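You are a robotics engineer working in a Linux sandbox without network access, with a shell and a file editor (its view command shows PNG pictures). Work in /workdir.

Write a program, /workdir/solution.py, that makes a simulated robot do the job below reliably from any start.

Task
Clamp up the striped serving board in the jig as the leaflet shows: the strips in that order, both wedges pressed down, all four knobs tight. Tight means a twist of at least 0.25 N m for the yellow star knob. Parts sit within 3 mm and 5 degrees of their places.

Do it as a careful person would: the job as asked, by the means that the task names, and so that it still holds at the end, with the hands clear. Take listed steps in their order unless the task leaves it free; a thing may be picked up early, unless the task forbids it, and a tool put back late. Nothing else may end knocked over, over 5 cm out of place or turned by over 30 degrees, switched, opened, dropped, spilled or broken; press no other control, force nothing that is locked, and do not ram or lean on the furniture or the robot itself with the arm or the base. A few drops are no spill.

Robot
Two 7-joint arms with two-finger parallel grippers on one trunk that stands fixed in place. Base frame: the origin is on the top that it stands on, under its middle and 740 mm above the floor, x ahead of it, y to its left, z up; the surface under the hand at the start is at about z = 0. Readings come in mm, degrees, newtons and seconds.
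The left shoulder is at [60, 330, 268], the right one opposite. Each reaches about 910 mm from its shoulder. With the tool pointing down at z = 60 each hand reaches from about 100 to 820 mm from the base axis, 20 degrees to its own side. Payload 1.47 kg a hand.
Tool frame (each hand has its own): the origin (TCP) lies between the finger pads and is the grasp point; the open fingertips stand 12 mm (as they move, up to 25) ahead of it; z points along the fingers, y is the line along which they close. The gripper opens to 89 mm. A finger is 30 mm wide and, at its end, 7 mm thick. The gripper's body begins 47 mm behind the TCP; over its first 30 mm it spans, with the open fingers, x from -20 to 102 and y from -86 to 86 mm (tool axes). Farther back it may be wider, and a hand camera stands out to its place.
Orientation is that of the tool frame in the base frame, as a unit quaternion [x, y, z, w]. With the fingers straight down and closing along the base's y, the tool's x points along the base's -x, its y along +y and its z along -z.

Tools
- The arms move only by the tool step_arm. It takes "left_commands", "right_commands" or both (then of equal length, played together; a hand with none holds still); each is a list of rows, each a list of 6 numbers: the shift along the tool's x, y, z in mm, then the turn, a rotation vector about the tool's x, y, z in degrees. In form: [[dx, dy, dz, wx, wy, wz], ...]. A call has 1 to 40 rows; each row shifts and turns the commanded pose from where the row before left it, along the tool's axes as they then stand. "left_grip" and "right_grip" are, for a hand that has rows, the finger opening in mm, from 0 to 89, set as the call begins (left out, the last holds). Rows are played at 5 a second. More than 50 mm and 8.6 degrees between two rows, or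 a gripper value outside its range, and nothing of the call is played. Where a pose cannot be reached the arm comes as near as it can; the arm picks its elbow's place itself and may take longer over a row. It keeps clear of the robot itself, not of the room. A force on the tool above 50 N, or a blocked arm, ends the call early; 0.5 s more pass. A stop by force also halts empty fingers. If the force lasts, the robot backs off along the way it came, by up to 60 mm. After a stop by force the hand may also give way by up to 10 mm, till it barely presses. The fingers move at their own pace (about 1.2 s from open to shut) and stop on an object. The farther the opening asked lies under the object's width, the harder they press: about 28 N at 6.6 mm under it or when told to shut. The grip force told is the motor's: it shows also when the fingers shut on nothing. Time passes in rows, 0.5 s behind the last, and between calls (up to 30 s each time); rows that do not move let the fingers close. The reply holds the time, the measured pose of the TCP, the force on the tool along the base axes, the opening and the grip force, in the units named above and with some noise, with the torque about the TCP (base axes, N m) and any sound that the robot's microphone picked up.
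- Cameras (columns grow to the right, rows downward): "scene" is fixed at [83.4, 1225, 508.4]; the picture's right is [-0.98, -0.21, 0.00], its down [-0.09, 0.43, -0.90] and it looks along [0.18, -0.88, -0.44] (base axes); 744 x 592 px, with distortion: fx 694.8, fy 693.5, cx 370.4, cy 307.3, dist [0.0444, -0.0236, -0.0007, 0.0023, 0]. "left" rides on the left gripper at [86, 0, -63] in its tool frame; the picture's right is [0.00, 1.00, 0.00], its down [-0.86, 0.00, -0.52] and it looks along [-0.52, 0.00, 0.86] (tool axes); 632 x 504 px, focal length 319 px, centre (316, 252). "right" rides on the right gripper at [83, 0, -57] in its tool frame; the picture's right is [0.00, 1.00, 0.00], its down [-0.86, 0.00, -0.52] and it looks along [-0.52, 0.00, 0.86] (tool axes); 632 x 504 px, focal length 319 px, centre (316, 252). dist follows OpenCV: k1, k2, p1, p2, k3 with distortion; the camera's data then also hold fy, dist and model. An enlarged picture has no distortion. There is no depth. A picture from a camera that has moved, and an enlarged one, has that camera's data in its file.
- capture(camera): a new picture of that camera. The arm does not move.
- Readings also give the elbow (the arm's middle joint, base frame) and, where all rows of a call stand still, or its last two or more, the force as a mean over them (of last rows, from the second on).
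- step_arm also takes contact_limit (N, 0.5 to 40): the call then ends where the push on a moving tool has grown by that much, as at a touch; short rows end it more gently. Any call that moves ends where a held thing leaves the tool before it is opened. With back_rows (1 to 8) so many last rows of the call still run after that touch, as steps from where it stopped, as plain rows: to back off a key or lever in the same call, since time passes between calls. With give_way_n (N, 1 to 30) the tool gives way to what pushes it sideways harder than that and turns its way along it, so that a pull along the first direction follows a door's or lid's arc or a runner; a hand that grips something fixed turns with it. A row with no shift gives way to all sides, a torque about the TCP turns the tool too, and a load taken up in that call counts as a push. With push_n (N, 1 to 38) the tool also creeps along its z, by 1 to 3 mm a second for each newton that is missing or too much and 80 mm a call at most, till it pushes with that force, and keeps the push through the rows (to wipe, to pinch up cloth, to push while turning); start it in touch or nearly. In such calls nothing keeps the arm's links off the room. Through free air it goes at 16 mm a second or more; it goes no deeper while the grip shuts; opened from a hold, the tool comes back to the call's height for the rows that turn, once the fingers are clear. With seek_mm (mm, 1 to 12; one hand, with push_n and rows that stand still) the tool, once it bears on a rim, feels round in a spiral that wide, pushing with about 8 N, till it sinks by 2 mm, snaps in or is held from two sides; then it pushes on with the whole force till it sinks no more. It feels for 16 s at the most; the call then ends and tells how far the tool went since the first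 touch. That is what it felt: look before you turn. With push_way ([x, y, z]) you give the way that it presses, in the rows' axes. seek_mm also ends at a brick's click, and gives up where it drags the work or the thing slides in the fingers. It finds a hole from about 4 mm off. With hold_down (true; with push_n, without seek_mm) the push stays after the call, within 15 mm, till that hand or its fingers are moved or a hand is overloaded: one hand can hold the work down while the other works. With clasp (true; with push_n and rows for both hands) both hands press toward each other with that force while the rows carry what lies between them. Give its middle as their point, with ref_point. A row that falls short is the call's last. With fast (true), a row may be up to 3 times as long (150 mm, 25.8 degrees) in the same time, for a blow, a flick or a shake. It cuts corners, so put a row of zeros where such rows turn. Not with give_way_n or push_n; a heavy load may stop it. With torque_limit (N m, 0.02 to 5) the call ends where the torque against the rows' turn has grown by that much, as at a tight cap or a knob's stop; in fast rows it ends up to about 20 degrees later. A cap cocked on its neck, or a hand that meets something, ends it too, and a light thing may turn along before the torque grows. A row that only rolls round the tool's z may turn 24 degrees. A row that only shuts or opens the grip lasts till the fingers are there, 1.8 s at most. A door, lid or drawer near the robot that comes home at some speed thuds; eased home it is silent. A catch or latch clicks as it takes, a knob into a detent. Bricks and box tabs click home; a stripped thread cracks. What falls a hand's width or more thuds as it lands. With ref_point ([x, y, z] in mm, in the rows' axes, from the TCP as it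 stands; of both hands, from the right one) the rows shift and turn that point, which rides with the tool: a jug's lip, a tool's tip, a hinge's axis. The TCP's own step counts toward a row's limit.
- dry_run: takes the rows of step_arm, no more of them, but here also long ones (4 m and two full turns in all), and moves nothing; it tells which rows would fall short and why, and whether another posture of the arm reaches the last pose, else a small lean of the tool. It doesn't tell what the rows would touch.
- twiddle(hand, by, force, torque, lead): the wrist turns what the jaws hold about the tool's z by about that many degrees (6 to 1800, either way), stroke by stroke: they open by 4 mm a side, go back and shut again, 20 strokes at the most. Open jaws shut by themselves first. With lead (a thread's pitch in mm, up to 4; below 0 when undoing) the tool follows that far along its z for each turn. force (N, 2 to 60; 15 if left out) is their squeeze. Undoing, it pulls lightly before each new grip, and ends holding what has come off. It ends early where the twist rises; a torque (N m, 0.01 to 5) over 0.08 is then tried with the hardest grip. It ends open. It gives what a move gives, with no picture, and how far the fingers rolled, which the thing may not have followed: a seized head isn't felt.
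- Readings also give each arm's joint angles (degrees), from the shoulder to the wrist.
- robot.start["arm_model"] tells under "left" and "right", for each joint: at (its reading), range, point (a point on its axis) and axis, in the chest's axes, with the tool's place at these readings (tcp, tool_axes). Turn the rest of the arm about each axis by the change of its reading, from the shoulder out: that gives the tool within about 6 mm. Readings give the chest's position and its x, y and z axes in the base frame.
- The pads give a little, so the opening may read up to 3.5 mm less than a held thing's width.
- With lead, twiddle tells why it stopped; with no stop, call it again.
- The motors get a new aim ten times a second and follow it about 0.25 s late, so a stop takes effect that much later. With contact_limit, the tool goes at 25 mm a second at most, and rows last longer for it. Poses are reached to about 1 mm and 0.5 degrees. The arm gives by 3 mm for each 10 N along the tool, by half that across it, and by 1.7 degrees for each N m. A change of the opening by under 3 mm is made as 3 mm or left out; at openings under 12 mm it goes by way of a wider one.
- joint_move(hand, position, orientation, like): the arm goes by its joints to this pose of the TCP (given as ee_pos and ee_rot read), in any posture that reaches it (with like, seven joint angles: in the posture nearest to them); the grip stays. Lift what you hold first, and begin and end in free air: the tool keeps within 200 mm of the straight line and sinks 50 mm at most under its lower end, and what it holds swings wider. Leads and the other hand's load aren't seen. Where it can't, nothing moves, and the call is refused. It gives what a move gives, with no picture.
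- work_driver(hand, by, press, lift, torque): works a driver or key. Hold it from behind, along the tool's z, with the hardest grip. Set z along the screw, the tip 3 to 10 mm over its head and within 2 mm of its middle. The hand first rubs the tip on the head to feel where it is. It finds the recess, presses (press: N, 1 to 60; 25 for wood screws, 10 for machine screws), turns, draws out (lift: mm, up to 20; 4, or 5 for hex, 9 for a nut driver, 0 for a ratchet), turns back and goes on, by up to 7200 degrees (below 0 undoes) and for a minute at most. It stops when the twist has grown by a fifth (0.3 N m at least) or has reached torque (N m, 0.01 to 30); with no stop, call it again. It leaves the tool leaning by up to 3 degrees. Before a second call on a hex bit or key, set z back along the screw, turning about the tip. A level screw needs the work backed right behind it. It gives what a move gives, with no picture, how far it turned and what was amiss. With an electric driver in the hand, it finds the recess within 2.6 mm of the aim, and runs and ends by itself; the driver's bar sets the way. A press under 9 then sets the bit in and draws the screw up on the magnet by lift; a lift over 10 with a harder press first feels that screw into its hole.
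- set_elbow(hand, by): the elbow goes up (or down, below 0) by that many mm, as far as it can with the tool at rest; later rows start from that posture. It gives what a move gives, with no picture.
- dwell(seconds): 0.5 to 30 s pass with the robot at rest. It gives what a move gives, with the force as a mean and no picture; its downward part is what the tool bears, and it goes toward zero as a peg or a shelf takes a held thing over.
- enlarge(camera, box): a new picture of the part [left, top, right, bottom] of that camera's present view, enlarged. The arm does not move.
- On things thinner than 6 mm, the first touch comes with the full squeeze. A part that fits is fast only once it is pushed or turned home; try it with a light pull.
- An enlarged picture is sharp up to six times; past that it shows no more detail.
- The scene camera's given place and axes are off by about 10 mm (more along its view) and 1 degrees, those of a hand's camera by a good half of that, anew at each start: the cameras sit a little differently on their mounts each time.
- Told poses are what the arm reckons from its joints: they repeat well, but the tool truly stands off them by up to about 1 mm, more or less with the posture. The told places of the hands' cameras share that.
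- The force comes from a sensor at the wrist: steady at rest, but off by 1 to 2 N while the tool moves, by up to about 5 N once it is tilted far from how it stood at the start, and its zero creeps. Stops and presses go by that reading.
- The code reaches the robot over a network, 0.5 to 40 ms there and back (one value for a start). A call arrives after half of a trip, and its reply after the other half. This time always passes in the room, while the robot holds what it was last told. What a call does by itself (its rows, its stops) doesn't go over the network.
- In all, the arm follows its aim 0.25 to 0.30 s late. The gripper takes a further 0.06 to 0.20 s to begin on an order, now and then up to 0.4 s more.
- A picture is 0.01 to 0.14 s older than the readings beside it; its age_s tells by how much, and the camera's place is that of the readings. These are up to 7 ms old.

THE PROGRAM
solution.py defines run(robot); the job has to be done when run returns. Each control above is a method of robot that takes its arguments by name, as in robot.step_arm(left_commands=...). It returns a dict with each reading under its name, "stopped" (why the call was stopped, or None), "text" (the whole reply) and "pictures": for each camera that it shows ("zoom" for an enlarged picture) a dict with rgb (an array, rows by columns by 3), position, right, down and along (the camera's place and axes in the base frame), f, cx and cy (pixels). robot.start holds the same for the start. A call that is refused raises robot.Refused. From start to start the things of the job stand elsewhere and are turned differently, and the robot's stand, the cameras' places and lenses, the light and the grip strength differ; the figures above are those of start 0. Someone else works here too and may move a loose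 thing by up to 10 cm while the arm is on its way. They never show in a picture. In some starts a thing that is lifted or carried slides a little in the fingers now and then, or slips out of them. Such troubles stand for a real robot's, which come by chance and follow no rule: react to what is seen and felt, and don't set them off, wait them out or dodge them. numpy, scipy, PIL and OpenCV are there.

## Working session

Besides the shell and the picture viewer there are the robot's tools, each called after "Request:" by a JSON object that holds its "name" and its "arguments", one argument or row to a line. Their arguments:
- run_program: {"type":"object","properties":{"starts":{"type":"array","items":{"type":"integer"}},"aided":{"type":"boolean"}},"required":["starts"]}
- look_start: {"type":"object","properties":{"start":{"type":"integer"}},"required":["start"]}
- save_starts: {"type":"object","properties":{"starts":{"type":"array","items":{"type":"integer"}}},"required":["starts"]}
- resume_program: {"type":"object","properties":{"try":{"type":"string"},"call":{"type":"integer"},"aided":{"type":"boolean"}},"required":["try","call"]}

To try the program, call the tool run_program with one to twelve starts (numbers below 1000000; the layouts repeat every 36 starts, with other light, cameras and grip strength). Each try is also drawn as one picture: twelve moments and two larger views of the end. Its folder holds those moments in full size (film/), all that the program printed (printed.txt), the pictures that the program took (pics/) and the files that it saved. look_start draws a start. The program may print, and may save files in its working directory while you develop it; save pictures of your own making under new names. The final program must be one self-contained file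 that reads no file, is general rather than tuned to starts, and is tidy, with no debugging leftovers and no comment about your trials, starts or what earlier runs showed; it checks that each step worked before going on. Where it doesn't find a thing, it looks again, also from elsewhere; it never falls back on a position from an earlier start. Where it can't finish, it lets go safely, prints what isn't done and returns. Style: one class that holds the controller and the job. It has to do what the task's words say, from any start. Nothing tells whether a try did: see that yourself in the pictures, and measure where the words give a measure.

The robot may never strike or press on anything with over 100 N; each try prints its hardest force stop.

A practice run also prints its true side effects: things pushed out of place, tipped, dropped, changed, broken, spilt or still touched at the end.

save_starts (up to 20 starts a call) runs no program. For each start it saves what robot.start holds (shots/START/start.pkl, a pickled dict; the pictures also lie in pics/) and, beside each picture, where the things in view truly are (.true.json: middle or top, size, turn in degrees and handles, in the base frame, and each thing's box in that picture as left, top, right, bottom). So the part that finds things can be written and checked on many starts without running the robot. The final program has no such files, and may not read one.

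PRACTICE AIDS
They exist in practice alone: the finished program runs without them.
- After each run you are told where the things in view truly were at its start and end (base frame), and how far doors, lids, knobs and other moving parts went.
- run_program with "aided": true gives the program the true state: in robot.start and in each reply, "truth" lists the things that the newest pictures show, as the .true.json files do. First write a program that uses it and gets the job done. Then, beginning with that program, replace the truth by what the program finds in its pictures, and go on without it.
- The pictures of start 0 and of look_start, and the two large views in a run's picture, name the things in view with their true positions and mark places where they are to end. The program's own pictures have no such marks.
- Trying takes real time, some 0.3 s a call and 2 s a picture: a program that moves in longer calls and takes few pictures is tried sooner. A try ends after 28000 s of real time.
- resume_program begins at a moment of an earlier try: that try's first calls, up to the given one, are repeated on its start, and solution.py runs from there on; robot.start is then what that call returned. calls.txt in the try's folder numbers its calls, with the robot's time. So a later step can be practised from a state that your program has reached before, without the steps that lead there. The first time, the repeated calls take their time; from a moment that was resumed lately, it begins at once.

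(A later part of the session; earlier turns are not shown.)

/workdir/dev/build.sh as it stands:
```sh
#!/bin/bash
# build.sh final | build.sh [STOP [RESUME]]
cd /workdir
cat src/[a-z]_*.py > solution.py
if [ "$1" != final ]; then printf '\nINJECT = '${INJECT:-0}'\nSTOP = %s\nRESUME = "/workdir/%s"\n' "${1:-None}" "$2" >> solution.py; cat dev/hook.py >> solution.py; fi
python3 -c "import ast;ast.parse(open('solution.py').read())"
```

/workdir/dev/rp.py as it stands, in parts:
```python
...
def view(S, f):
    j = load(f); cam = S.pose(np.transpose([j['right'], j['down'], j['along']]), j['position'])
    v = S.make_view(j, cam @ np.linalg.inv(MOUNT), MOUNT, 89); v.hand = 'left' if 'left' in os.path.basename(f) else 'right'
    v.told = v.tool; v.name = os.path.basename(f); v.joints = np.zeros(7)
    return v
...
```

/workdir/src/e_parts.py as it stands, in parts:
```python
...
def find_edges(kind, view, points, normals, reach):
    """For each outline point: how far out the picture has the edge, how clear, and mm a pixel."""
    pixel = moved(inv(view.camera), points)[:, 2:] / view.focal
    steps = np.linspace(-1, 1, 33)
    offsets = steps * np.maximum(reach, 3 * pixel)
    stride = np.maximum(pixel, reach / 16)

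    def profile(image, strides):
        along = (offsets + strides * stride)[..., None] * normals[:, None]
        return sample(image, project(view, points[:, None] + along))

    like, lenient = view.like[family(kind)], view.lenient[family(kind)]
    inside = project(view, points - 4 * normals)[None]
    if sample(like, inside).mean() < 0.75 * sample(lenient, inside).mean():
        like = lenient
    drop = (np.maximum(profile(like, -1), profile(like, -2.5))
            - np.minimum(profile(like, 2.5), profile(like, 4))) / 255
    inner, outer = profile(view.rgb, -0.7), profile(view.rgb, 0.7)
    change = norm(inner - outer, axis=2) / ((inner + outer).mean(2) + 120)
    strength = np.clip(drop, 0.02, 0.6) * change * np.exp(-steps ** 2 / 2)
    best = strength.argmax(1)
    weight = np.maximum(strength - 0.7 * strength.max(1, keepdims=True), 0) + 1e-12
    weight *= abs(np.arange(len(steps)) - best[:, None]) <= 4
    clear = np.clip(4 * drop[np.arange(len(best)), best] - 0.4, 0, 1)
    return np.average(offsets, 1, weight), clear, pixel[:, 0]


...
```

View /tmp/c.png

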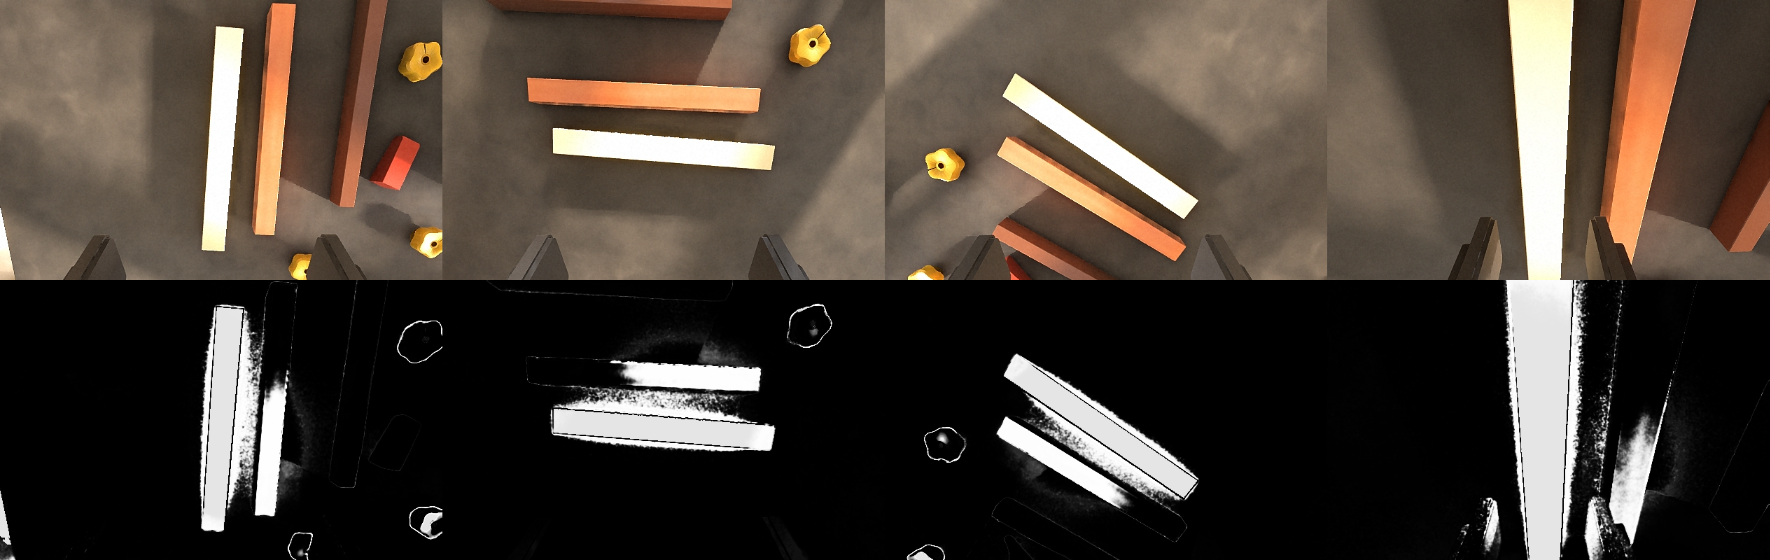

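```bash
cd /workdir && rm -rf dev/vB dev/vD && cp -r src dev/src_v3 && python3 - <<'E'
f='/workdir/src/e_parts.py'; s=open(f).read()
old='''    clear = np.clip(4 * drop[np.arange(len(best)), best] - 0.4, 0, 1)
'''
new='''    # A glaring face tints the dark beside it, so there the fall in brightness has to tell.
    glaring = (profile(view.rgb, -2.5)[..., 1] > 230) & (profile(view.rgb, 2.5)[..., 1] < 115)
    drop = np.where(glaring, profile(like, -2.5) / 255, drop)
    clear = np.clip(4 * drop[np.arange(len(best)), best] - 0.4, 0, 1)
'''
assert s.count(old)==1; open(f,'w').write(s.replace(old,new))
E
python3 dev/t_151.py src
```

```text
['261'] wide 0.92/0.94/0.97 [-0.8  0.6  0.4] wide 0.59/0.63/0.90 oak  0.68/0.72/0.00 cher 0.46/0.47/0.61 narr 0.45/0.45/0.90
['265'] wide 0.81/0.81/0.93 [-0.8  0.7  0.5] wide 0.63/0.65/0.78 oak  0.48/0.49/0.00 cher 0.50/0.51/0.54 narr 0.49/0.53/0.94
['261', '265'] wide 0.89/0.89/0.95 [-0.9  0.7  0.4] wide 0.71/0.72/0.85 oak  0.68/0.69/0.00 cher 0.68/0.68/0.54 narr 0.58/0.59/0.92
   rgb [255. 255. 253.] like 230.0 254.0 table 74.29118
['268'] wide 0.93/0.93/0.97 [-0.9  0.5  0.4] wide 0.60/0.65/0.90 oak  0.52/0.57/0.00 cher 0.66/0.66/0.62 narr 0.57/0.58/0.91
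['271'] wide 0.91/0.91/0.98 [-1.4  1.1  0.4] wide 0.74/0.76/0.93 oak  0.81/0.84/0.00 cher 0.59/0.59/0.63 narr 0.41/0.42/0.94
['268', '271'] wide 0.94/0.95/0.97 [-1.4  0.8  0.5] wide 0.71/0.73/0.92 oak  0.80/0.82/0.00 cher 0.71/0.71/0.63 narr 0.54/0.54/0.93
   rgb [254. 254. 243.] like 231.0 252.0 table 75.66221
['305'] wide 0.94/0.95/0.97 [-1.1  0.7  0.4] wide 0.61/0.66/0.91 oak  0.64/0.69/0.00 cher 0.66/0.66/0.63 narr 0.58/0.58/0.92
['308'] wide 0.81/0.81/0.95 [-0.4  0.4  0.4] wide 0.72/0.73/0.85 oak  0.70/0.73/0.00 cher 0.54/0.55/0.56 narr 0.48/0.48/0.85
['305', '308'] wide 0.89/0.90/0.96 [-0.5  0.5  0.4] wide 0.70/0.72/0.89 oak  0.72/0.74/0.00 cher 0.60/0.62/0.60 narr 0.51/0.51/0.88
   rgb [255. 253. 232.] like 234.0 254.0 table 71.17596
['346'] wide 0.93/0.93/0.97 [-0.8  0.4  0.4] wide 0.60/0.64/0.89 oak  0.68/0.72/0.00 cher 0.67/0.67/0.61 narr 0.56/0.56/0.90
['349'] wide 0.95/0.95/0.95 [-1.4  0.9  0.4] wide 0.85/0.88/0.85 oak  0.83/0.85/0.00 cher 0.48/0.49/0.56 narr 0.45/0.46/0.89
['346', '349'] wide 0.95/0.95/0.96 [-1.3  0.7  0.4] wide 0.78/0.80/0.86 oak  0.84/0.86/0.00 cher 0.62/0.63/0.51 narr 0.45/0.45/0.90
   rgb [254. 254. 253.] like 227.0 251.0 table 90.628105
['353'] wide 0.79/0.91/0.97 [-0.4  1.   0.4] wide 0.67/0.68/0.92 oak  0.77/0.86/0.00 cher 0.44/0.45/0.62 narr 0.48/0.49/0.92
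   rgb [254. 254. 240.] like 234.0 254.0 table 54.968006
['360'] wide 0.92/0.93/0.98 [-0.9  0.   0.4] wide 0.63/0.67/0.95 oak  0.70/0.74/0.00 cher 0.71/0.75/0.64 narr 0.37/0.38/0.94
   rgb [253.5 240.  184.5] like 246.0 254.0 table 55.106457
261 clear 1.00 offset px [-0.2  0.2  0.7]
268 clear 0.98 offset px [-0.1  0.1  0.6]
346 clear 0.99 offset px [-0.2  0.1  0.4]
353 clear 0.98 offset px [-0.2  0.1  1.6]
```

```bash
cd /workdir && for g in 1 1.5; do (OMP_NUM_THREADS=1 python3 dev/t_close.py src $g > /tmp/close_v4_$g.txt 2>&1 &) ; done; sleep 20; for i in $(seq 40); do ps aux | grep -q "[t]_close.py src" || break; sleep 10; done; for g in 1 1.5; do echo "gain $g: v3 < > v4"; diff /tmp/close_vD_$g.txt /tmp/close_v4_$g.txt; done
```

```text
gain 1: v3 < > v4
13,14c13,14
<    ('inspect', 'knob') {'fair': 9, 'good': 190, 'lost': 1}
<    ('inspect', 'narrow maple strip') {'fair': 4, 'good': 43}
---
>    ('inspect', 'knob') {'fair': 8, 'good': 191, 'lost': 1}
>    ('inspect', 'narrow maple strip') {'fair': 1, 'good': 46}
gain 1.5: v3 < > v4
1c1
<     032_start10/v/0075.pkl cherry strip -> wide maple strip 0.77 0.52 0.0
---
>     032_start10/v/0075.pkl cherry strip -> wide maple strip 0.69 0.50 0.0
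12,13c12,13
<    ('inspect', 'narrow maple strip') {'fair': 4, 'good': 43}
<    ('inspect', 'oak bar') {'good': 42}
---
>    ('inspect', 'narrow maple strip') {'fair': 2, 'good': 45}
>    ('inspect', 'oak bar') {'fair': 1, 'good': 40, 'lost': 1}
16c16
<    ('inspect', 'wedge') {'fair': 11, 'good': 108}
---
>    ('inspect', 'wedge') {'fair': 12, 'good': 107}
```

```bash
cd /workdir && R="052_start127 052_start151 052_start152 052_start156 052_start155 052_start159 044_start125"; (OMP_NUM_THREADS=1 timeout 550 python3 dev/t_survey.py src 1 $R > /tmp/s1.txt 2>&1 & OMP_NUM_THREADS=1 timeout 550 python3 dev/t_survey.py dev/src_v3 1 $R > /tmp/s2.txt 2>&1; wait); echo v4; cat /tmp/s1.txt; echo v3; cat /tmp/s2.txt
```

```text
v4
052_start127 guides 0.82/0.01 0.81/0.01 23s missed [] false [('knob', [75, -120, 10], 0.92), ('wide maple strip', [601, 214, 12], 0.76)]
052_start151 guides 0.87/0.02 0.93/0.05 14s missed ['narrow maple strip', 'pressure bar'] false []
052_start152 guides 0.80/0.00 0.81/0.01 15s missed ['pressure bar', 'wedge'] false [('knob', [150, -121, 11], 0.83)]
052_start156 guides 0.78/0.00 0.77/0.01 14s missed ['oak clamping bar'] false [('wide maple strip', ['oak clamping bar'], 0.81), ('knob', [140, 87, 10], 0.9)]
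052_start155 guides 0.82/0.00 0.87/0.00 15s missed [] false []
052_start159 guides 0.77/0.06 0.77/0.05 17s missed [] false []
044_start125 guides 0.82/0.01 0.83/0.02 20s missed ['wide maple strip'] false [('narrow maple strip', ['wide maple strip'], 0.74)]
v3
052_start127 guides 0.82/0.01 0.81/0.01 25s missed ['narrow maple strip'] false [('knob', [75, -120, 10], 0.92), ('wide maple strip', [601, 214, 12], 0.76)]
052_start151 guides 0.87/0.02 0.93/0.05 13s missed ['narrow maple strip', 'pressure bar'] false []
052_start152 guides 0.80/0.00 0.81/0.01 13s missed ['pressure bar', 'wedge'] false [('knob', [150, -121, 11], 0.83)]
052_start156 guides 0.78/0.00 0.77/0.01 13s missed ['oak clamping bar'] false [('wide maple strip', ['oak clamping bar'], 0.81), ('knob', [140, 87, 10], 0.9)]
052_start155 guides 0.82/0.00 0.87/0.00 14s missed [] false []
052_start159 guides 0.77/0.06 0.77/0.05 16s missed [] false []
044_start125 guides 0.82/0.01 0.83/0.02 18s missed ['wide maple strip'] false [('narrow maple strip', ['wide maple strip'], 0.74)]
```

```bash
cd /workdir && python3 - <<'E'
f='/workdir/src/e_parts.py'; s=open(f).read()
old="drop = np.where(glaring, profile(like, -2.5) / 255, drop)"
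assert s.count(old)==1; open(f,'w').write(s.replace(old,"drop = np.maximum(drop, glaring * profile(like, -2.5) / 255)"))
E
for g in 1 1.5; do (OMP_NUM_THREADS=1 python3 dev/t_close.py src $g > /tmp/close_v4_$g.txt 2>&1 &) ; done; sleep 20; for i in $(seq 40); do ps aux | grep -q "[t]_close.py src" || break; sleep 10; done; for g in 1 1.5; do echo "gain $g: v3 < > v4"; diff /tmp/close_vD_$g.txt /tmp/close_v4_$g.txt; done; python3 dev/t_151.py src | grep wide | cut -c1-130
```

```text
gain 1: v3 < > v4
14c14
<    ('inspect', 'narrow maple strip') {'fair': 4, 'good': 43}
---
>    ('inspect', 'narrow maple strip') {'fair': 1, 'good': 46}
gain 1.5: v3 < > v4
12c12
<    ('inspect', 'narrow maple strip') {'fair': 4, 'good': 43}
---
>    ('inspect', 'narrow maple strip') {'fair': 1, 'good': 46}
['261'] wide 0.93/0.94/0.97 [-0.8  0.6  0.4] wide 0.59/0.63/0.90 oak  0.68/0.72/0.00 cher 0.46/0.47/0.61 narr 0.35/0.36/0.90
['265'] wide 0.81/0.81/0.93 [-0.8  0.7  0.5] wide 0.63/0.65/0.78 oak  0.47/0.49/0.00 cher 0.50/0.51/0.54 narr 0.49/0.52/0.94
['261', '265'] wide 0.89/0.89/0.95 [-0.9  0.7  0.4] wide 0.71/0.72/0.85 oak  0.68/0.70/0.00 cher 0.68/0.68/0.54 narr 0.58/0.59/0.9
['268'] wide 0.93/0.94/0.97 [-0.9  0.5  0.4] wide 0.60/0.65/0.90 oak  0.55/0.60/0.00 cher 0.66/0.66/0.62 narr 0.57/0.58/0.91
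['271'] wide 0.91/0.92/0.98 [-1.4  1.1  0.4] wide 0.74/0.76/0.93 oak  0.81/0.84/0.00 cher 0.59/0.59/0.63 narr 0.41/0.42/0.94
['268', '271'] wide 0.95/0.95/0.97 [-1.4  0.8  0.5] wide 0.71/0.73/0.92 oak  0.80/0.82/0.00 cher 0.71/0.71/0.63 narr 0.53/0.54/0.9
['305'] wide 0.94/0.95/0.97 [-1.1  0.7  0.4] wide 0.62/0.66/0.91 oak  0.56/0.61/0.00 cher 0.66/0.66/0.63 narr 0.58/0.58/0.92
['308'] wide 0.81/0.82/0.95 [-0.4  0.4  0.4] wide 0.72/0.73/0.85 oak  0.70/0.73/0.00 cher 0.54/0.55/0.56 narr 0.50/0.51/0.85
['305', '308'] wide 0.90/0.90/0.96 [-0.5  0.6  0.4] wide 0.70/0.72/0.89 oak  0.72/0.74/0.00 cher 0.60/0.62/0.60 narr 0.51/0.51/0.8
['346'] wide 0.93/0.93/0.97 [-0.8  0.4  0.4] wide 0.60/0.65/0.89 oak  0.68/0.72/0.00 cher 0.67/0.67/0.61 narr 0.55/0.56/0.90
['349'] wide 0.95/0.95/0.95 [-1.4  0.9  0.4] wide 0.85/0.88/0.85 oak  0.83/0.85/0.00 cher 0.48/0.49/0.56 narr 0.45/0.46/0.89
['346', '349'] wide 0.95/0.95/0.96 [-1.3  0.7  0.4] wide 0.78/0.80/0.86 oak  0.84/0.86/0.00 cher 0.62/0.63/0.51 narr 0.45/0.45/0.9
['353'] wide 0.79/0.90/0.97 [-0.4  1.   0.4] wide 0.67/0.67/0.92 oak  0.77/0.86/0.00 cher 0.33/0.34/0.62 narr 0.48/0.49/0.92
['360'] wide 0.92/0.93/0.98 [-0.9  0.   0.4] wide 0.63/0.67/0.95 oak  0.70/0.74/0.00 cher 0.71/0.75/0.64 narr 0.37/0.38/0.94
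```

```bash
cd /workdir && dev/build.sh final && python3 -c "import solution" && rm -rf __pycache__ && cp solution.py dev/final_v4.py && diff dev/final_v3.py solution.py; grep -n -i -E "open\(|pickle|truth|trial|debug|start [0-9]" solution.py
```

```text
682a683,685
>     # A glaring face tints the dark beside it, so there the fall in brightness has to tell.
>     glaring = (profile(view.rgb, -2.5)[..., 1] > 230) & (profile(view.rgb, 2.5)[..., 1] < 115)
>     drop = np.maximum(drop, glaring * profile(like, -2.5) / 255)
```

Request:
{"name": "run_program", "arguments": {
  "starts": [151,168,169,170,171,172,173,174,175,176,184,185],
  "aided": false
}}

```text
start 151: the program ran to its end; ended at 2043 s after 1145 calls; force stops 0; side effects: none; picture: runs/053_start151/film.png
truly, at the start (base frame, mm): clamping jig middle [435.0, 141.0, 40.0], turned 178.0 degrees; cherry strip middle [365.0, 503.0, 13.0], turned -3.0 degrees; narrow maple strip middle [370.0, -10.0, 13.0], turned 0.0 degrees; walnut strip middle [400.0, 407.0, 13.0], turned -2.0 degrees; wide maple strip middle [344.0, 562.0, 13.0], turned -5.0 degrees; walnut strip middle [236.0, 670.0, 13.0], turned 22.0 degrees; narrow maple strip middle [388.0, 454.0, 13.0], turned -2.0 degrees; cherry strip middle [356.0, -58.0, 13.0], turned 3.0 degrees; pressure bar middle [402.0, -124.0, 22.0], turned 1.0 degrees; wedge middle [325.0, 349.0, 7.0], turned -114.0 degrees; oak clamping bar middle [326.0, -178.0, 9.0], turned -86.0 degrees; wedge middle [128.0, 229.0, 7.0], turned -152.0 degrees; oak clamping bar middle [364.0, -272.0, 9.0], turned 106.0 degrees; yellow star knob middle [187.0, 452.0, 11.0], turned -128.0 degrees; yellow star knob middle [118.0, 111.0, 11.0],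 turned 11.0 degrees; yellow star knob middle [224.0, 295.0, 11.0], turned -50.0 degrees
truly, at the end (base frame, mm): clamping jig middle [435.0, 140.0, 40.0], turned 178.0 degrees; cherry strip middle [437.0, 175.0, 41.0], turned -2.0 degrees; narrow maple strip middle [435.0, 156.0, 40.0], turned -2.0 degrees; walnut strip middle [436.0, 140.0, 40.0], turned -2.0 degrees; wide maple strip middle [435.0, 117.0, 40.0], turned -2.0 degrees; walnut strip middle [434.0, 94.0, 40.0], turned 178.0 degrees; narrow maple strip middle [434.0, 78.0, 40.0], turned -2.0 degrees; cherry strip middle [434.0, 59.0, 40.0], turned -2.0 degrees; pressure bar middle [437.0, 197.0, 50.0], turned -2.0 degrees; wedge middle [489.0, 217.0, 59.0], turned 178.0 degrees; oak clamping bar middle [339.0, 145.0, 62.0], turned -2.0 degrees; wedge middle [389.0, 220.0, 59.0], turned 178.0 degrees; oak clamping bar middle [533.0, 137.0, 62.0], turned -2.0 degrees; yellow star knob middle [335.0, 36.0, 82.0], turned -93.0 degrees; yellow star knob middle [529.0, 29.0, 82.0], turned 70.0 degrees; yellow star knob middle [342.0, 252.0, 82.0], turned 4.0 degrees
Laying strip 5: the walnut strip isn't where it was seen.

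start 168: the program ran to its end; ended at 1917 s after 1048 calls; force stops 1, the hardest at 50 N; side effects: none; picture: runs/053_start168/film.png
truly, at the start (base frame, mm): clamping jig middle [435.0, -59.0, 40.0], turned 78.0 degrees; cherry strip middle [421.0, 280.0, 13.0], turned -2.0 degrees; narrow maple strip middle [370.0, -260.0, 13.0], turned 0.0 degrees; walnut strip middle [375.0, 149.0, 13.0], turned -2.0 degrees; wide maple strip middle [348.0, 335.0, 13.0], turned -3.0 degrees; walnut strip middle [384.0, 451.0, 13.0], turned 145.0 degrees; narrow maple strip middle [434.0, 224.0, 13.0], turned -4.0 degrees; cherry strip middle [428.0, -312.0, 13.0], turned -5.0 degrees; pressure bar middle [370.0, -360.0, 22.0], turned 0.0 degrees; wedge middle [202.0, -342.0, 7.0], turned 169.0 degrees; oak clamping bar middle [275.0, -538.0, 9.0], turned -93.0 degrees; wedge middle [139.0, -238.0, 30.0], turned 123.0 degrees; oak clamping bar middle [424.0, -418.0, 9.0], turned 85.0 degrees; yellow star knob middle [194.0, -81.0, 11.0], turned -115.0 degrees; yellow star knob middle [124.0, -56.0, 11.0], turned 37.0 degrees; yellow star knob middle [136.0, 69.0, 11.0], turned 126.0 degrees
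truly, at the end (base frame, mm): clamping jig middle [434.0, -59.0, 40.0], turned 78.0 degrees; cherry strip middle [468.0, -66.0, 41.0], turned 78.0 degrees; narrow maple strip middle [450.0, -62.0, 41.0], turned 78.0 degrees; walnut strip middle [390.0, -47.0, 40.0], turned 78.0 degrees; wide maple strip middle [412.0, -53.0, 41.0], turned 78.0 degrees; walnut strip middle [434.0, -58.0, 41.0], turned 78.0 degrees; narrow maple strip middle [374.0, -45.0, 40.0], turned 78.0 degrees; cherry strip middle [355.0, -42.0, 40.0], turned -102.0 degrees; pressure bar middle [490.0, -70.0, 50.0], turned -102.0 degrees; wedge middle [521.0, -26.0, 59.0], turned 78.0 degrees; oak clamping bar middle [455.0, 36.0, 62.0], turned 77.0 degrees; wedge middle [500.0, -124.0, 59.0], turned 78.0 degrees; oak clamping bar middle [413.0, -153.0, 62.0], turned 77.0 degrees; yellow star knob middle [308.0, -130.0, 82.0], turned -140.0 degrees; yellow star knob middle [350.0, 59.0, 82.0], turned 115.0 degrees; yellow star knob middle [561.0, 13.0, 82.0], turned 167.0 degrees

start 169: the program ran to its end; ended at 2679 s after 1421 calls; force stops 0; side effects: none; picture: runs/053_start169/film.png
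truly, at the start (base frame, mm): clamping jig middle [450.0, 2.0, 40.0], turned 1.0 degrees; cherry strip middle [409.0, 364.0, 13.0], turned 0.0 degrees; narrow maple strip middle [407.0, -159.0, 13.0], turned 5.0 degrees; walnut strip middle [374.0, 263.0, 13.0], turned 1.0 degrees; wide maple strip middle [370.0, 415.0, 13.0], turned 0.0 degrees; walnut strip middle [348.0, 566.0, 13.0], turned -129.0 degrees; narrow maple strip middle [439.0, 217.0, 13.0], turned -6.0 degrees; cherry strip middle [370.0, -210.0, 13.0], turned 0.0 degrees; pressure bar middle [366.0, -268.0, 22.0], turned 1.0 degrees; wedge middle [111.0, -173.0, 7.0], turned 155.0 degrees; oak clamping bar middle [391.0, -320.0, 9.0], turned -86.0 degrees; wedge middle [232.0, 61.0, 7.0], turned 25.0 degrees; oak clamping bar middle [447.0, -438.0, 9.0], turned -65.0 degrees; yellow star knob middle [84.0, 0.0, 11.0], turned 120.0 degrees; yellow star knob middle [210.0, 181.0, 11.0], turned -127.0 degrees; yellow star knob middle [64.0, 194.0, 11.0], turned 9.0 degrees
truly, at the end (base frame, mm): clamping jig middle [451.0, 2.0, 40.0], turned 0.0 degrees; cherry strip middle [451.0, -33.0, 41.0], turned -180.0 degrees; narrow maple strip middle [451.0, -14.0, 41.0], turned 0.0 degrees; walnut strip middle [450.0, 48.0, 40.0], turned 0.0 degrees; wide maple strip middle [450.0, 25.0, 40.0], turned -180.0 degrees; walnut strip middle [450.0, 2.0, 40.0], turned 0.0 degrees; narrow maple strip middle [450.0, 64.0, 40.0], turned 0.0 degrees; cherry strip middle [451.0, 83.0, 40.0], turned -180.0 degrees; pressure bar middle [450.0, -55.0, 50.0], turned -180.0 degrees; wedge middle [402.0, -76.0, 59.0], turned 0.0 degrees; oak clamping bar middle [547.0, 2.0, 62.0], turned -180.0 degrees; wedge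 middle [501.0, -76.0, 59.0], turned 0.0 degrees; oak clamping bar middle [354.0, 3.0, 62.0], turned 0.0 degrees; yellow star knob middle [547.0, 111.0, 82.0], turned 180.0 degrees; yellow star knob middle [353.0, 110.0, 82.0], turned 25.0 degrees; yellow star knob middle [355.0, -106.0, 82.0], turned -111.0 degrees
Laying an oak bar: the oak bar doesn't go in.
Tightening the knobs: the knobs keep turning.

start 170: the program ran to its end; ended at 2468 s after 1321 calls; force stops 1, the hardest at 50 N; side effects: none; picture: runs/053_start170/film.png
truly, at the start (base frame, mm): clamping jig middle [387.0, 150.0, 40.0], turned -90.0 degrees; cherry strip middle [460.0, 463.0, 13.0], turned 171.0 degrees; narrow maple strip middle [325.0, -64.0, 13.0], turned 3.0 degrees; walnut strip middle [389.0, 370.0, 13.0], turned 1.0 degrees; wide maple strip middle [511.0, 545.0, 13.0], turned 0.0 degrees; walnut strip middle [256.0, 629.0, 13.0], turned 15.0 degrees; narrow maple strip middle [370.0, 405.0, 13.0], turned 0.0 degrees; cherry strip middle [370.0, -110.0, 13.0], turned 0.0 degrees; pressure bar middle [302.0, -165.0, 22.0], turned -5.0 degrees; wedge middle [134.0, 114.0, 7.0], turned 40.0 degrees; oak clamping bar middle [370.0, -215.0, 9.0], turned -90.0 degrees; wedge middle [105.0, 210.0, 7.0], turned 150.0 degrees; oak clamping bar middle [482.0, -318.0, 9.0], turned 94.0 degrees; yellow star knob middle [247.0, 492.0, 11.0], turned 19.0 degrees; yellow star knob middle [209.0, 273.0, 11.0], turned 15.0 degrees; yellow star knob middle [204.0, 200.0, 11.0], turned 35.0 degrees
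truly, at the end (base frame, mm): clamping jig middle [388.0, 150.0, 40.0], turned -90.0 degrees; cherry strip middle [353.0, 151.0, 41.0], turned -90.0 degrees; narrow maple strip middle [450.0, 151.0, 40.0], turned -90.0 degrees; walnut strip middle [388.0, 151.0, 40.0], turned 90.0 degrees; wide maple strip middle [411.0, 151.0, 40.0], turned 90.0 degrees; walnut strip middle [434.0, 150.0, 40.0], turned 90.0 degrees; narrow maple strip middle [372.0, 149.0, 40.0], turned 90.0 degrees; cherry strip middle [469.0, 151.0, 40.0], turned 90.0 degrees; pressure bar middle [331.0, 149.0, 50.0], turned 90.0 degrees; wedge middle [309.0, 200.0, 59.0], turned -90.0 degrees; oak clamping bar middle [388.0, 53.0, 62.0], turned -90.0 degrees; wedge middle [310.0, 100.0, 59.0], turned -90.0 degrees; oak clamping bar middle [387.0, 248.0, 62.0], turned -90.0 degrees; yellow star knob middle [280.0, 53.0, 82.0], turned 150.0 degrees; yellow star knob middle [496.0, 54.0, 82.0], turned 102.0 degrees; yellow star knob middle [495.0, 248.0, 82.0], turned 87.0 degrees
Laying strip 3: the part slipped out of the fingers.
Laying strip 4: the part slipped out of the fingers.
Laying strip 4: the part slipped out of the fingers.
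Starting a knob: the fingers met something.

start 171: the program ran to its end; ended at 2303 s after 1273 calls; force stops 0; side effects: none; picture: runs/053_start171/film.png
truly, at the start (base frame, mm): clamping jig middle [440.0, 232.0, 40.0], turned 90.0 degrees; cherry strip middle [370.0, 560.0, 13.0], turned 0.0 degrees; narrow maple strip middle [274.0, -277.0, 13.0], turned -7.0 degrees; walnut strip middle [414.0, 483.0, 13.0], turned 19.0 degrees; wide maple strip middle [398.0, 607.0, 13.0], turned -1.0 degrees; walnut strip middle [418.0, 750.0, 13.0], turned -165.0 degrees; narrow maple strip middle [424.0, 659.0, 13.0], turned -4.0 degrees; cherry strip middle [152.0, -84.0, 13.0], turned 75.0 degrees; pressure bar middle [351.0, -70.0, 22.0], turned 2.0 degrees; wedge middle [234.0, 248.0, 7.0], turned 72.0 degrees; oak clamping bar middle [355.0, -123.0, 9.0], turned -87.0 degrees; wedge middle [370.0, -5.0, 7.0], turned -143.0 degrees; oak clamping bar middle [368.0, -179.0, 9.0], turned -89.0 degrees; yellow star knob middle [212.0, 369.0, 11.0], turned -123.0 degrees; yellow star knob middle [125.0, 84.0, 11.0], turned -23.0 degrees; yellow star knob middle [150.0, 403.0, 11.0], turned -98.0 degrees
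truly, at the end (base frame, mm): clamping jig middle [440.0, 231.0, 40.0], turned 90.0 degrees; cherry strip middle [475.0, 232.0, 41.0], turned 90.0 degrees; narrow maple strip middle [456.0, 231.0, 41.0], turned 90.0 degrees; walnut strip middle [440.0, 231.0, 41.0], turned -90.0 degrees; wide maple strip middle [417.0, 232.0, 41.0], turned 90.0 degrees; walnut strip middle [394.0, 231.0, 40.0], turned 90.0 degrees; narrow maple strip middle [378.0, 231.0, 40.0], turned -90.0 degrees; cherry strip middle [359.0, 231.0, 40.0], turned 90.0 degrees; pressure bar middle [497.0, 231.0, 50.0], turned -90.0 degrees; wedge middle [518.0, 182.0, 59.0], turned 90.0 degrees; oak clamping bar middle [441.0, 328.0, 62.0], turned -90.0 degrees; wedge middle [518.0, 282.0, 59.0], turned 90.0 degrees; oak clamping bar middle [441.0, 134.0, 62.0], turned -90.0 degrees; yellow star knob middle [548.0, 328.0, 82.0], turned 26.0 degrees; yellow star knob middle [332.0, 134.0, 82.0], turned -58.0 degrees; yellow star knob middle [548.0, 134.0, 82.0], turned 139.0 degrees
Laying strip 4: the fingers didn't shut on the wide maple strip.

start 172: the program ran to its end; ended at 1987 s after 1083 calls; force stops 0; side effects: none; picture: runs/053_start172/film.png
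truly, at the start (base frame, mm): clamping jig middle [426.0, -32.0, 40.0], turned -163.0 degrees; cherry strip middle [318.0, 259.0, 13.0], turned 2.0 degrees; narrow maple strip middle [377.0, -227.0, 13.0], turned -2.0 degrees; walnut strip middle [347.0, 168.0, 13.0], turned 2.0 degrees; wide maple strip middle [366.0, 314.0, 13.0], turned 0.0 degrees; walnut strip middle [307.0, 384.0, 13.0], turned -176.0 degrees; narrow maple strip middle [370.0, 205.0, 13.0], turned 0.0 degrees; cherry strip middle [428.0, -297.0, 13.0], turned 180.0 degrees; pressure bar middle [396.0, -338.0, 22.0], turned 0.0 degrees; wedge middle [80.0, 81.0, 7.0], turned 120.0 degrees; oak clamping bar middle [439.0, -415.0, 9.0], turned -96.0 degrees; wedge middle [192.0, 16.0, 7.0], turned 153.0 degrees; oak clamping bar middle [406.0, -566.0, 9.0], turned -104.0 degrees; yellow star knob middle [108.0, 192.0, 11.0], turned 178.0 degrees; yellow star knob middle [119.0, -41.0, 11.0], turned 105.0 degrees; yellow star knob middle [174.0, 92.0, 11.0], turned 40.0 degrees
truly, at the end (base frame, mm): clamping jig middle [427.0, -32.0, 40.0], turned -164.0 degrees; cherry strip middle [449.0, -110.0, 40.0], turned -164.0 degrees; narrow maple strip middle [445.0, -91.0, 40.0], turned 16.0 degrees; walnut strip middle [440.0, -76.0, 40.0], turned -164.0 degrees; wide maple strip middle [433.0, -54.0, 40.0], turned 16.0 degrees; walnut strip middle [427.0, -32.0, 40.0], turned -164.0 degrees; narrow maple strip middle [423.0, -16.0, 40.0], turned 16.0 degrees; cherry strip middle [417.0, 2.0, 40.0], turned -164.0 degrees; pressure bar middle [410.0, 23.0, 50.0], turned 16.0 degrees; wedge middle [453.0, 58.0, 59.0], turned -164.0 degrees; oak clamping bar middle [519.0, -4.0, 62.0], turned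 -164.0 degrees; wedge middle [357.0, 29.0, 59.0], turned -164.0 degrees; oak clamping bar middle [334.0, -60.0, 62.0], turned -163.0 degrees; yellow star knob middle [364.0, -163.0, 82.0], turned 74.0 degrees; yellow star knob middle [550.0, -108.0, 82.0], turned 15.0 degrees; yellow star knob middle [489.0, 99.0, 82.0], turned -74.0 degrees
Laying an oak bar: the oak bar isn't where it was seen.

start 173: the program ran to its end; ended at 1981 s after 1109 calls; force stops 0; side effects: none; picture: runs/053_start173/film.png
truly, at the start (base frame, mm): clamping jig middle [387.0, -50.0, 40.0], turned -90.0 degrees; cherry strip middle [370.0, 260.0, 13.0], turned 0.0 degrees; narrow maple strip middle [390.0, -233.0, 13.0], turned 3.0 degrees; walnut strip middle [342.0, 155.0, 13.0], turned -2.0 degrees; wide maple strip middle [355.0, 308.0, 13.0], turned 2.0 degrees; walnut strip middle [411.0, 397.0, 13.0], turned 7.0 degrees; narrow maple strip middle [314.0, 202.0, 13.0], turned 176.0 degrees; cherry strip middle [341.0, -315.0, 13.0], turned -7.0 degrees; pressure bar middle [395.0, -375.0, 22.0], turned -3.0 degrees; wedge middle [190.0, -76.0, 7.0], turned 166.0 degrees; oak clamping bar middle [408.0, -427.0, 9.0], turned -90.0 degrees; wedge middle [435.0, -542.0, 7.0], turned 58.0 degrees; oak clamping bar middle [370.0, -475.0, 9.0], turned -90.0 degrees; yellow star knob middle [88.0, 125.0, 11.0], turned 30.0 degrees; yellow star knob middle [75.0, -67.0, 11.0], turned 33.0 degrees; yellow star knob middle [136.0, 47.0, 11.0], turned 8.0 degrees
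truly, at the end (base frame, mm): clamping jig middle [387.0, -50.0, 40.0], turned -90.0 degrees; cherry strip middle [352.0, -51.0, 41.0], turned -90.0 degrees; narrow maple strip middle [371.0, -50.0, 41.0], turned 90.0 degrees; walnut strip middle [433.0, -50.0, 40.0], turned -90.0 degrees; wide maple strip middle [410.0, -50.0, 40.0], turned -90.0 degrees; walnut strip middle [387.0, -51.0, 41.0], turned 90.0 degrees; narrow maple strip middle [449.0, -50.0, 40.0], turned -90.0 degrees; cherry strip middle [468.0, -50.0, 40.0], turned 90.0 degrees; pressure bar middle [330.0, -50.0, 50.0], turned 90.0 degrees; wedge middle [309.0, -100.0, 59.0], turned -90.0 degrees; oak clamping bar middle [386.0, -146.0, 62.0], turned -90.0 degrees; wedge middle [309.0, 0.0, 59.0], turned -90.0 degrees; oak clamping bar middle [387.0, 47.0, 62.0], turned 90.0 degrees; yellow star knob middle [495.0, 47.0, 82.0], turned -38.0 degrees; yellow star knob middle [495.0, -147.0, 82.0], turned 6.0 degrees; yellow star knob middle [279.0, 47.0, 82.0], turned -3.0 degrees
Laying strip 5: the part slipped out of the fingers.

start 174: the program ran to its end; ended at 2133 s after 1161 calls; force stops 0; side effects: none; picture: runs/053_start174/film.png
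truly, at the start (base frame, mm): clamping jig middle [387.0, -50.0, 40.0], turned -90.0 degrees; cherry strip middle [387.0, 255.0, 13.0], turned 6.0 degrees; narrow maple strip middle [378.0, -243.0, 13.0], turned 9.0 degrees; walnut strip middle [406.0, 135.0, 13.0], turned -3.0 degrees; wide maple strip middle [313.0, 468.0, 13.0], turned 154.0 degrees; walnut strip middle [370.0, 370.0, 13.0], turned 0.0 degrees; narrow maple strip middle [302.0, 192.0, 13.0], turned -4.0 degrees; cherry strip middle [386.0, -312.0, 13.0], turned 1.0 degrees; pressure bar middle [404.0, -365.0, 22.0], turned 6.0 degrees; wedge middle [205.0, -317.0, 7.0], turned 144.0 degrees; oak clamping bar middle [450.0, -422.0, 9.0], turned -89.0 degrees; wedge middle [207.0, -74.0, 7.0], turned 38.0 degrees; oak clamping bar middle [406.0, -546.0, 9.0], turned 76.0 degrees; yellow star knob middle [205.0, -5.0, 11.0], turned -98.0 degrees; yellow star knob middle [184.0, 335.0, 11.0], turned -50.0 degrees; yellow star knob middle [133.0, 144.0, 11.0], turned 26.0 degrees
truly, at the end (base frame, mm): clamping jig middle [388.0, -50.0, 40.0], turned -90.0 degrees; cherry strip middle [469.0, -50.0, 40.0], turned -90.0 degrees; narrow maple strip middle [372.0, -50.0, 40.0], turned 90.0 degrees; walnut strip middle [434.0, -50.0, 40.0], turned -90.0 degrees; wide maple strip middle [411.0, -50.0, 40.0], turned 90.0 degrees; walnut strip middle [388.0, -51.0, 40.0], turned 90.0 degrees; narrow maple strip middle [450.0, -49.0, 40.0], turned -90.0 degrees; cherry strip middle [353.0, -50.0, 40.0], turned 90.0 degrees; pressure bar middle [331.0, -50.0, 50.0], turned 90.0 degrees; wedge middle [310.0, -100.0, 59.0], turned -90.0 degrees; oak clamping bar middle [389.0, -147.0, 62.0], turned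 -89.0 degrees; wedge middle [309.0, 0.0, 59.0], turned -90.0 degrees; oak clamping bar middle [387.0, 48.0, 62.0], turned 90.0 degrees; yellow star knob middle [495.0, 48.0, 82.0], turned -148.0 degrees; yellow star knob middle [496.0, -146.0, 82.0], turned 111.0 degrees; yellow star knob middle [279.0, 47.0, 82.0], turned -41.0 degrees
Setting a wedge: the part slipped out of the fingers.

start 175: the program ran to its end; ended at 1979 s after 1118 calls; force stops 0; side effects: none; picture: runs/053_start175/film.png
truly, at the start (base frame, mm): clamping jig middle [387.0, -50.0, 40.0], turned -90.0 degrees; cherry strip middle [375.0, 254.0, 13.0], turned 4.0 degrees; narrow maple strip middle [339.0, -250.0, 13.0], turned -178.0 degrees; walnut strip middle [349.0, 149.0, 13.0], turned -3.0 degrees; wide maple strip middle [368.0, 310.0, 13.0], turned -1.0 degrees; walnut strip middle [401.0, 414.0, 13.0], turned 24.0 degrees; narrow maple strip middle [338.0, 208.0, 13.0], turned -1.0 degrees; cherry strip middle [376.0, -297.0, 13.0], turned -4.0 degrees; pressure bar middle [351.0, -350.0, 22.0], turned 0.0 degrees; wedge middle [129.0, -235.0, 7.0], turned 91.0 degrees; oak clamping bar middle [291.0, -409.0, 9.0], turned -92.0 degrees; wedge middle [139.0, -114.0, 7.0], turned 122.0 degrees; oak clamping bar middle [344.0, -515.0, 9.0], turned -65.0 degrees; yellow star knob middle [202.0, 316.0, 11.0], turned -47.0 degrees; yellow star knob middle [145.0, 199.0, 11.0], turned -135.0 degrees; yellow star knob middle [192.0, -30.0, 11.0], turned -126.0 degrees
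truly, at the end (base frame, mm): clamping jig middle [387.0, -50.0, 40.0], turned -90.0 degrees; cherry strip middle [468.0, -50.0, 40.0], turned 90.0 degrees; narrow maple strip middle [371.0, -51.0, 40.0], turned -90.0 degrees; walnut strip middle [433.0, -50.0, 40.0], turned -90.0 degrees; wide maple strip middle [410.0, -51.0, 40.0], turned 90.0 degrees; walnut strip middle [387.0, -51.0, 40.0], turned 90.0 degrees; narrow maple strip middle [449.0, -49.0, 40.0], turned -90.0 degrees; cherry strip middle [352.0, -51.0, 40.0], turned 90.0 degrees; pressure bar middle [330.0, -50.0, 50.0], turned 90.0 degrees; wedge middle [309.0, -1.0, 59.0], turned -90.0 degrees; oak clamping bar middle [388.0, -147.0, 62.0], turned -90.0 degrees; wedge middle [309.0, -101.0, 59.0], turned -90.0 degrees; oak clamping bar middle [387.0, 47.0, 62.0], turned 90.0 degrees; yellow star knob middle [495.0, -147.0, 82.0], turned 137.0 degrees; yellow star knob middle [495.0, 47.0, 82.0], turned 68.0 degrees; yellow star knob middle [279.0, 47.0, 82.0], turned -75.0 degrees
Laying strip 1: the part slipped out of the fingers.
Laying an oak bar: the part slipped out of the fingers.

start 176: the program ran to its end; ended at 2102 s after 1191 calls; force stops 0; side effects: none; picture: runs/053_start176/film.png
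truly, at the start (base frame, mm): clamping jig middle [319.0, -17.0, 40.0], turned 89.0 degrees; cherry strip middle [305.0, 316.0, 13.0], turned -2.0 degrees; narrow maple strip middle [332.0, -205.0, 13.0], turned -3.0 degrees; walnut strip middle [95.0, 75.0, 13.0], turned 81.0 degrees; wide maple strip middle [326.0, 369.0, 13.0], turned -1.0 degrees; walnut strip middle [347.0, 480.0, 13.0], turned -172.0 degrees; narrow maple strip middle [121.0, 230.0, 13.0], turned -2.0 degrees; cherry strip middle [421.0, -281.0, 13.0], turned 166.0 degrees; pressure bar middle [339.0, -519.0, 22.0], turned -168.0 degrees; wedge middle [335.0, 254.0, 7.0], turned 6.0 degrees; oak clamping bar middle [392.0, -360.0, 9.0], turned -89.0 degrees; wedge middle [81.0, -132.0, 7.0], turned -46.0 degrees; oak clamping bar middle [271.0, -429.0, 9.0], turned -91.0 degrees; yellow star knob middle [407.0, 262.0, 11.0], turned -175.0 degrees; yellow star knob middle [169.0, 178.0, 11.0], turned 71.0 degrees; yellow star knob middle [225.0, -329.0, 11.0], turned 152.0 degrees
truly, at the end (base frame, mm): clamping jig middle [319.0, -16.0, 40.0], turned 89.0 degrees; cherry strip middle [354.0, -17.0, 41.0], turned -91.0 degrees; narrow maple strip middle [257.0, -15.0, 40.0], turned 89.0 degrees; walnut strip middle [273.0, -15.0, 40.0], turned -91.0 degrees; wide maple strip middle [296.0, -16.0, 41.0], turned -91.0 degrees; walnut strip middle [319.0, -17.0, 41.0], turned -91.0 degrees; narrow maple strip middle [335.0, -18.0, 41.0], turned 89.0 degrees; cherry strip middle [238.0, -14.0, 40.0], turned -91.0 degrees; pressure bar middle [376.0, -17.0, 50.0], turned -91.0 degrees; wedge middle [396.0, -67.0, 59.0], turned 89.0 degrees; oak clamping bar middle [318.0, -114.0, 62.0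], turned -91.0 degrees; wedge middle [398.0, 32.0, 59.0], turned 89.0 degrees; oak clamping bar middle [320.0, 80.0, 62.0], turned -91.0 degrees; yellow star knob middle [425.0, -115.0, 82.0], turned -44.0 degrees; yellow star knob middle [428.0, 79.0, 82.0], turned 25.0 degrees; yellow star knob middle [212.0, 82.0, 82.0], turned -99.0 degrees
Laying strip 2: the narrow maple strip isn't where it was seen.
Laying strip 4: the part slipped out of the fingers.

start 184: the program ran to its end; ended at 2349 s after 1225 calls; force stops 0; side effects: none; picture: runs/053_start184/film.png
truly, at the start (base frame, mm): clamping jig middle [426.0, 217.0, 40.0], turned -9.0 degrees; cherry strip middle [215.0, 582.0, 13.0], turned 175.0 degrees; narrow maple strip middle [370.0, 40.0, 13.0], turned 0.0 degrees; walnut strip middle [469.0, 422.0, 13.0], turned 10.0 degrees; wide maple strip middle [401.0, 653.0, 13.0], turned 1.0 degrees; walnut strip middle [414.0, 702.0, 13.0], turned -177.0 degrees; narrow maple strip middle [285.0, 486.0, 13.0], turned -1.0 degrees; cherry strip middle [430.0, -6.0, 13.0], turned -1.0 degrees; pressure bar middle [342.0, -71.0, 22.0], turned 10.0 degrees; wedge middle [133.0, 47.0, 7.0], turned 112.0 degrees; oak clamping bar middle [398.0, -149.0, 9.0], turned -87.0 degrees; wedge middle [87.0, 180.0, 7.0], turned -135.0 degrees; oak clamping bar middle [392.0, -249.0, 9.0], turned -91.0 degrees; yellow star knob middle [186.0, 244.0, 11.0], turned -121.0 degrees; yellow star knob middle [273.0, 411.0, 11.0], turned -127.0 degrees; yellow star knob middle [169.0, 349.0, 11.0], turned 59.0 degrees
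truly, at the end (base frame, mm): clamping jig middle [427.0, 217.0, 40.0], turned -9.0 degrees; cherry strip middle [421.0, 182.0, 40.0], turned -9.0 degrees; narrow maple strip middle [436.0, 278.0, 40.0], turned -9.0 degrees; walnut strip middle [434.0, 262.0, 40.0], turned -9.0 degrees; wide maple strip middle [430.0, 240.0, 40.0], turned -9.0 degrees; walnut strip middle [426.0, 217.0, 40.0], turned 171.0 degrees; narrow maple strip middle [424.0, 201.0, 40.0], turned -9.0 degrees; cherry strip middle [440.0, 297.0, 40.0], turned 171.0 degrees; pressure bar middle [419.0, 161.0, 50.0], turned -9.0 degrees; wedge middle [366.0, 147.0, 59.0], turned -9.0 degrees; oak clamping bar middle [331.0, 232.0, 62.0], turned 171.0 degrees; wedge middle [465.0, 132.0, 59.0], turned -9.0 degrees; oak clamping bar middle [522.0, 202.0, 62.0], turned 171.0 degrees; yellow star knob middle [506.0, 95.0, 82.0], turned -137.0 degrees; yellow star knob middle [348.0, 338.0, 82.0], turned -28.0 degrees; yellow star knob middle [315.0, 125.0, 82.0], turned -12.0 degrees
Laying strip 4: the wide maple strip has moved along its length.

start 185: the program ran to its end; ended at 2197 s after 1156 calls; force stops 0; side effects: none; picture: runs/053_start185/film.png
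truly, at the start (base frame, mm): clamping jig middle [433.0, 197.0, 40.0], turned 173.0 degrees; cherry strip middle [360.0, 474.0, 13.0], turned 2.0 degrees; narrow maple strip middle [380.0, 8.0, 13.0], turned -10.0 degrees; walnut strip middle [406.0, 380.0, 13.0], turned -7.0 degrees; wide maple strip middle [375.0, 565.0, 13.0], turned 0.0 degrees; walnut strip middle [305.0, 678.0, 13.0], turned -155.0 degrees; narrow maple strip middle [476.0, 432.0, 13.0], turned 1.0 degrees; cherry strip middle [385.0, -58.0, 13.0], turned 5.0 degrees; pressure bar middle [393.0, -118.0, 22.0], turned 4.0 degrees; wedge middle [216.0, -32.0, 7.0], turned -17.0 degrees; oak clamping bar middle [473.0, -181.0, 9.0], turned -87.0 degrees; wedge middle [99.0, 97.0, 7.0], turned -122.0 degrees; oak clamping bar middle [458.0, -269.0, 9.0], turned -93.0 degrees; yellow star knob middle [179.0, 342.0, 11.0], turned -165.0 degrees; yellow star knob middle [99.0, 168.0, 11.0], turned -47.0 degrees; wedge stand middle [210.0, 75.0, 15.0], turned -90.0 degrees
truly, at the end (base frame, mm): clamping jig middle [433.0, 197.0, 40.0], turned 174.0 degrees; cherry strip middle [436.0, 232.0, 41.0], turned -6.0 degrees; narrow maple strip middle [426.0, 136.0, 40.0], turned 174.0 degrees; walnut strip middle [432.0, 197.0, 40.0], turned -6.0 degrees; wide maple strip middle [431.0, 174.0, 40.0], turned -6.0 degrees; walnut strip middle [428.0, 152.0, 40.0], turned 174.0 degrees; narrow maple strip middle [435.0, 213.0, 40.0], turned -6.0 degrees; cherry strip middle [425.0, 117.0, 40.0], turned 174.0 degrees; pressure bar middle [439.0, 254.0, 50.0], turned -6.0 degrees; wedge middle [492.0, 269.0, 59.0], turned 174.0 degrees; oak clamping bar middle [530.0, 187.0, 62.0], turned 173.0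 degrees; wedge middle [392.0, 280.0, 59.0], turned 174.0 degrees; oak clamping bar middle [337.0, 208.0, 62.0], turned -7.0 degrees; yellow star knob middle [349.0, 315.0, 82.0], turned 87.0 degrees; yellow star knob middle [325.0, 101.0, 82.0], turned -152.0 degrees; yellow star knob middle [517.0, 79.0, 82.0], turned 45.0 degrees
```

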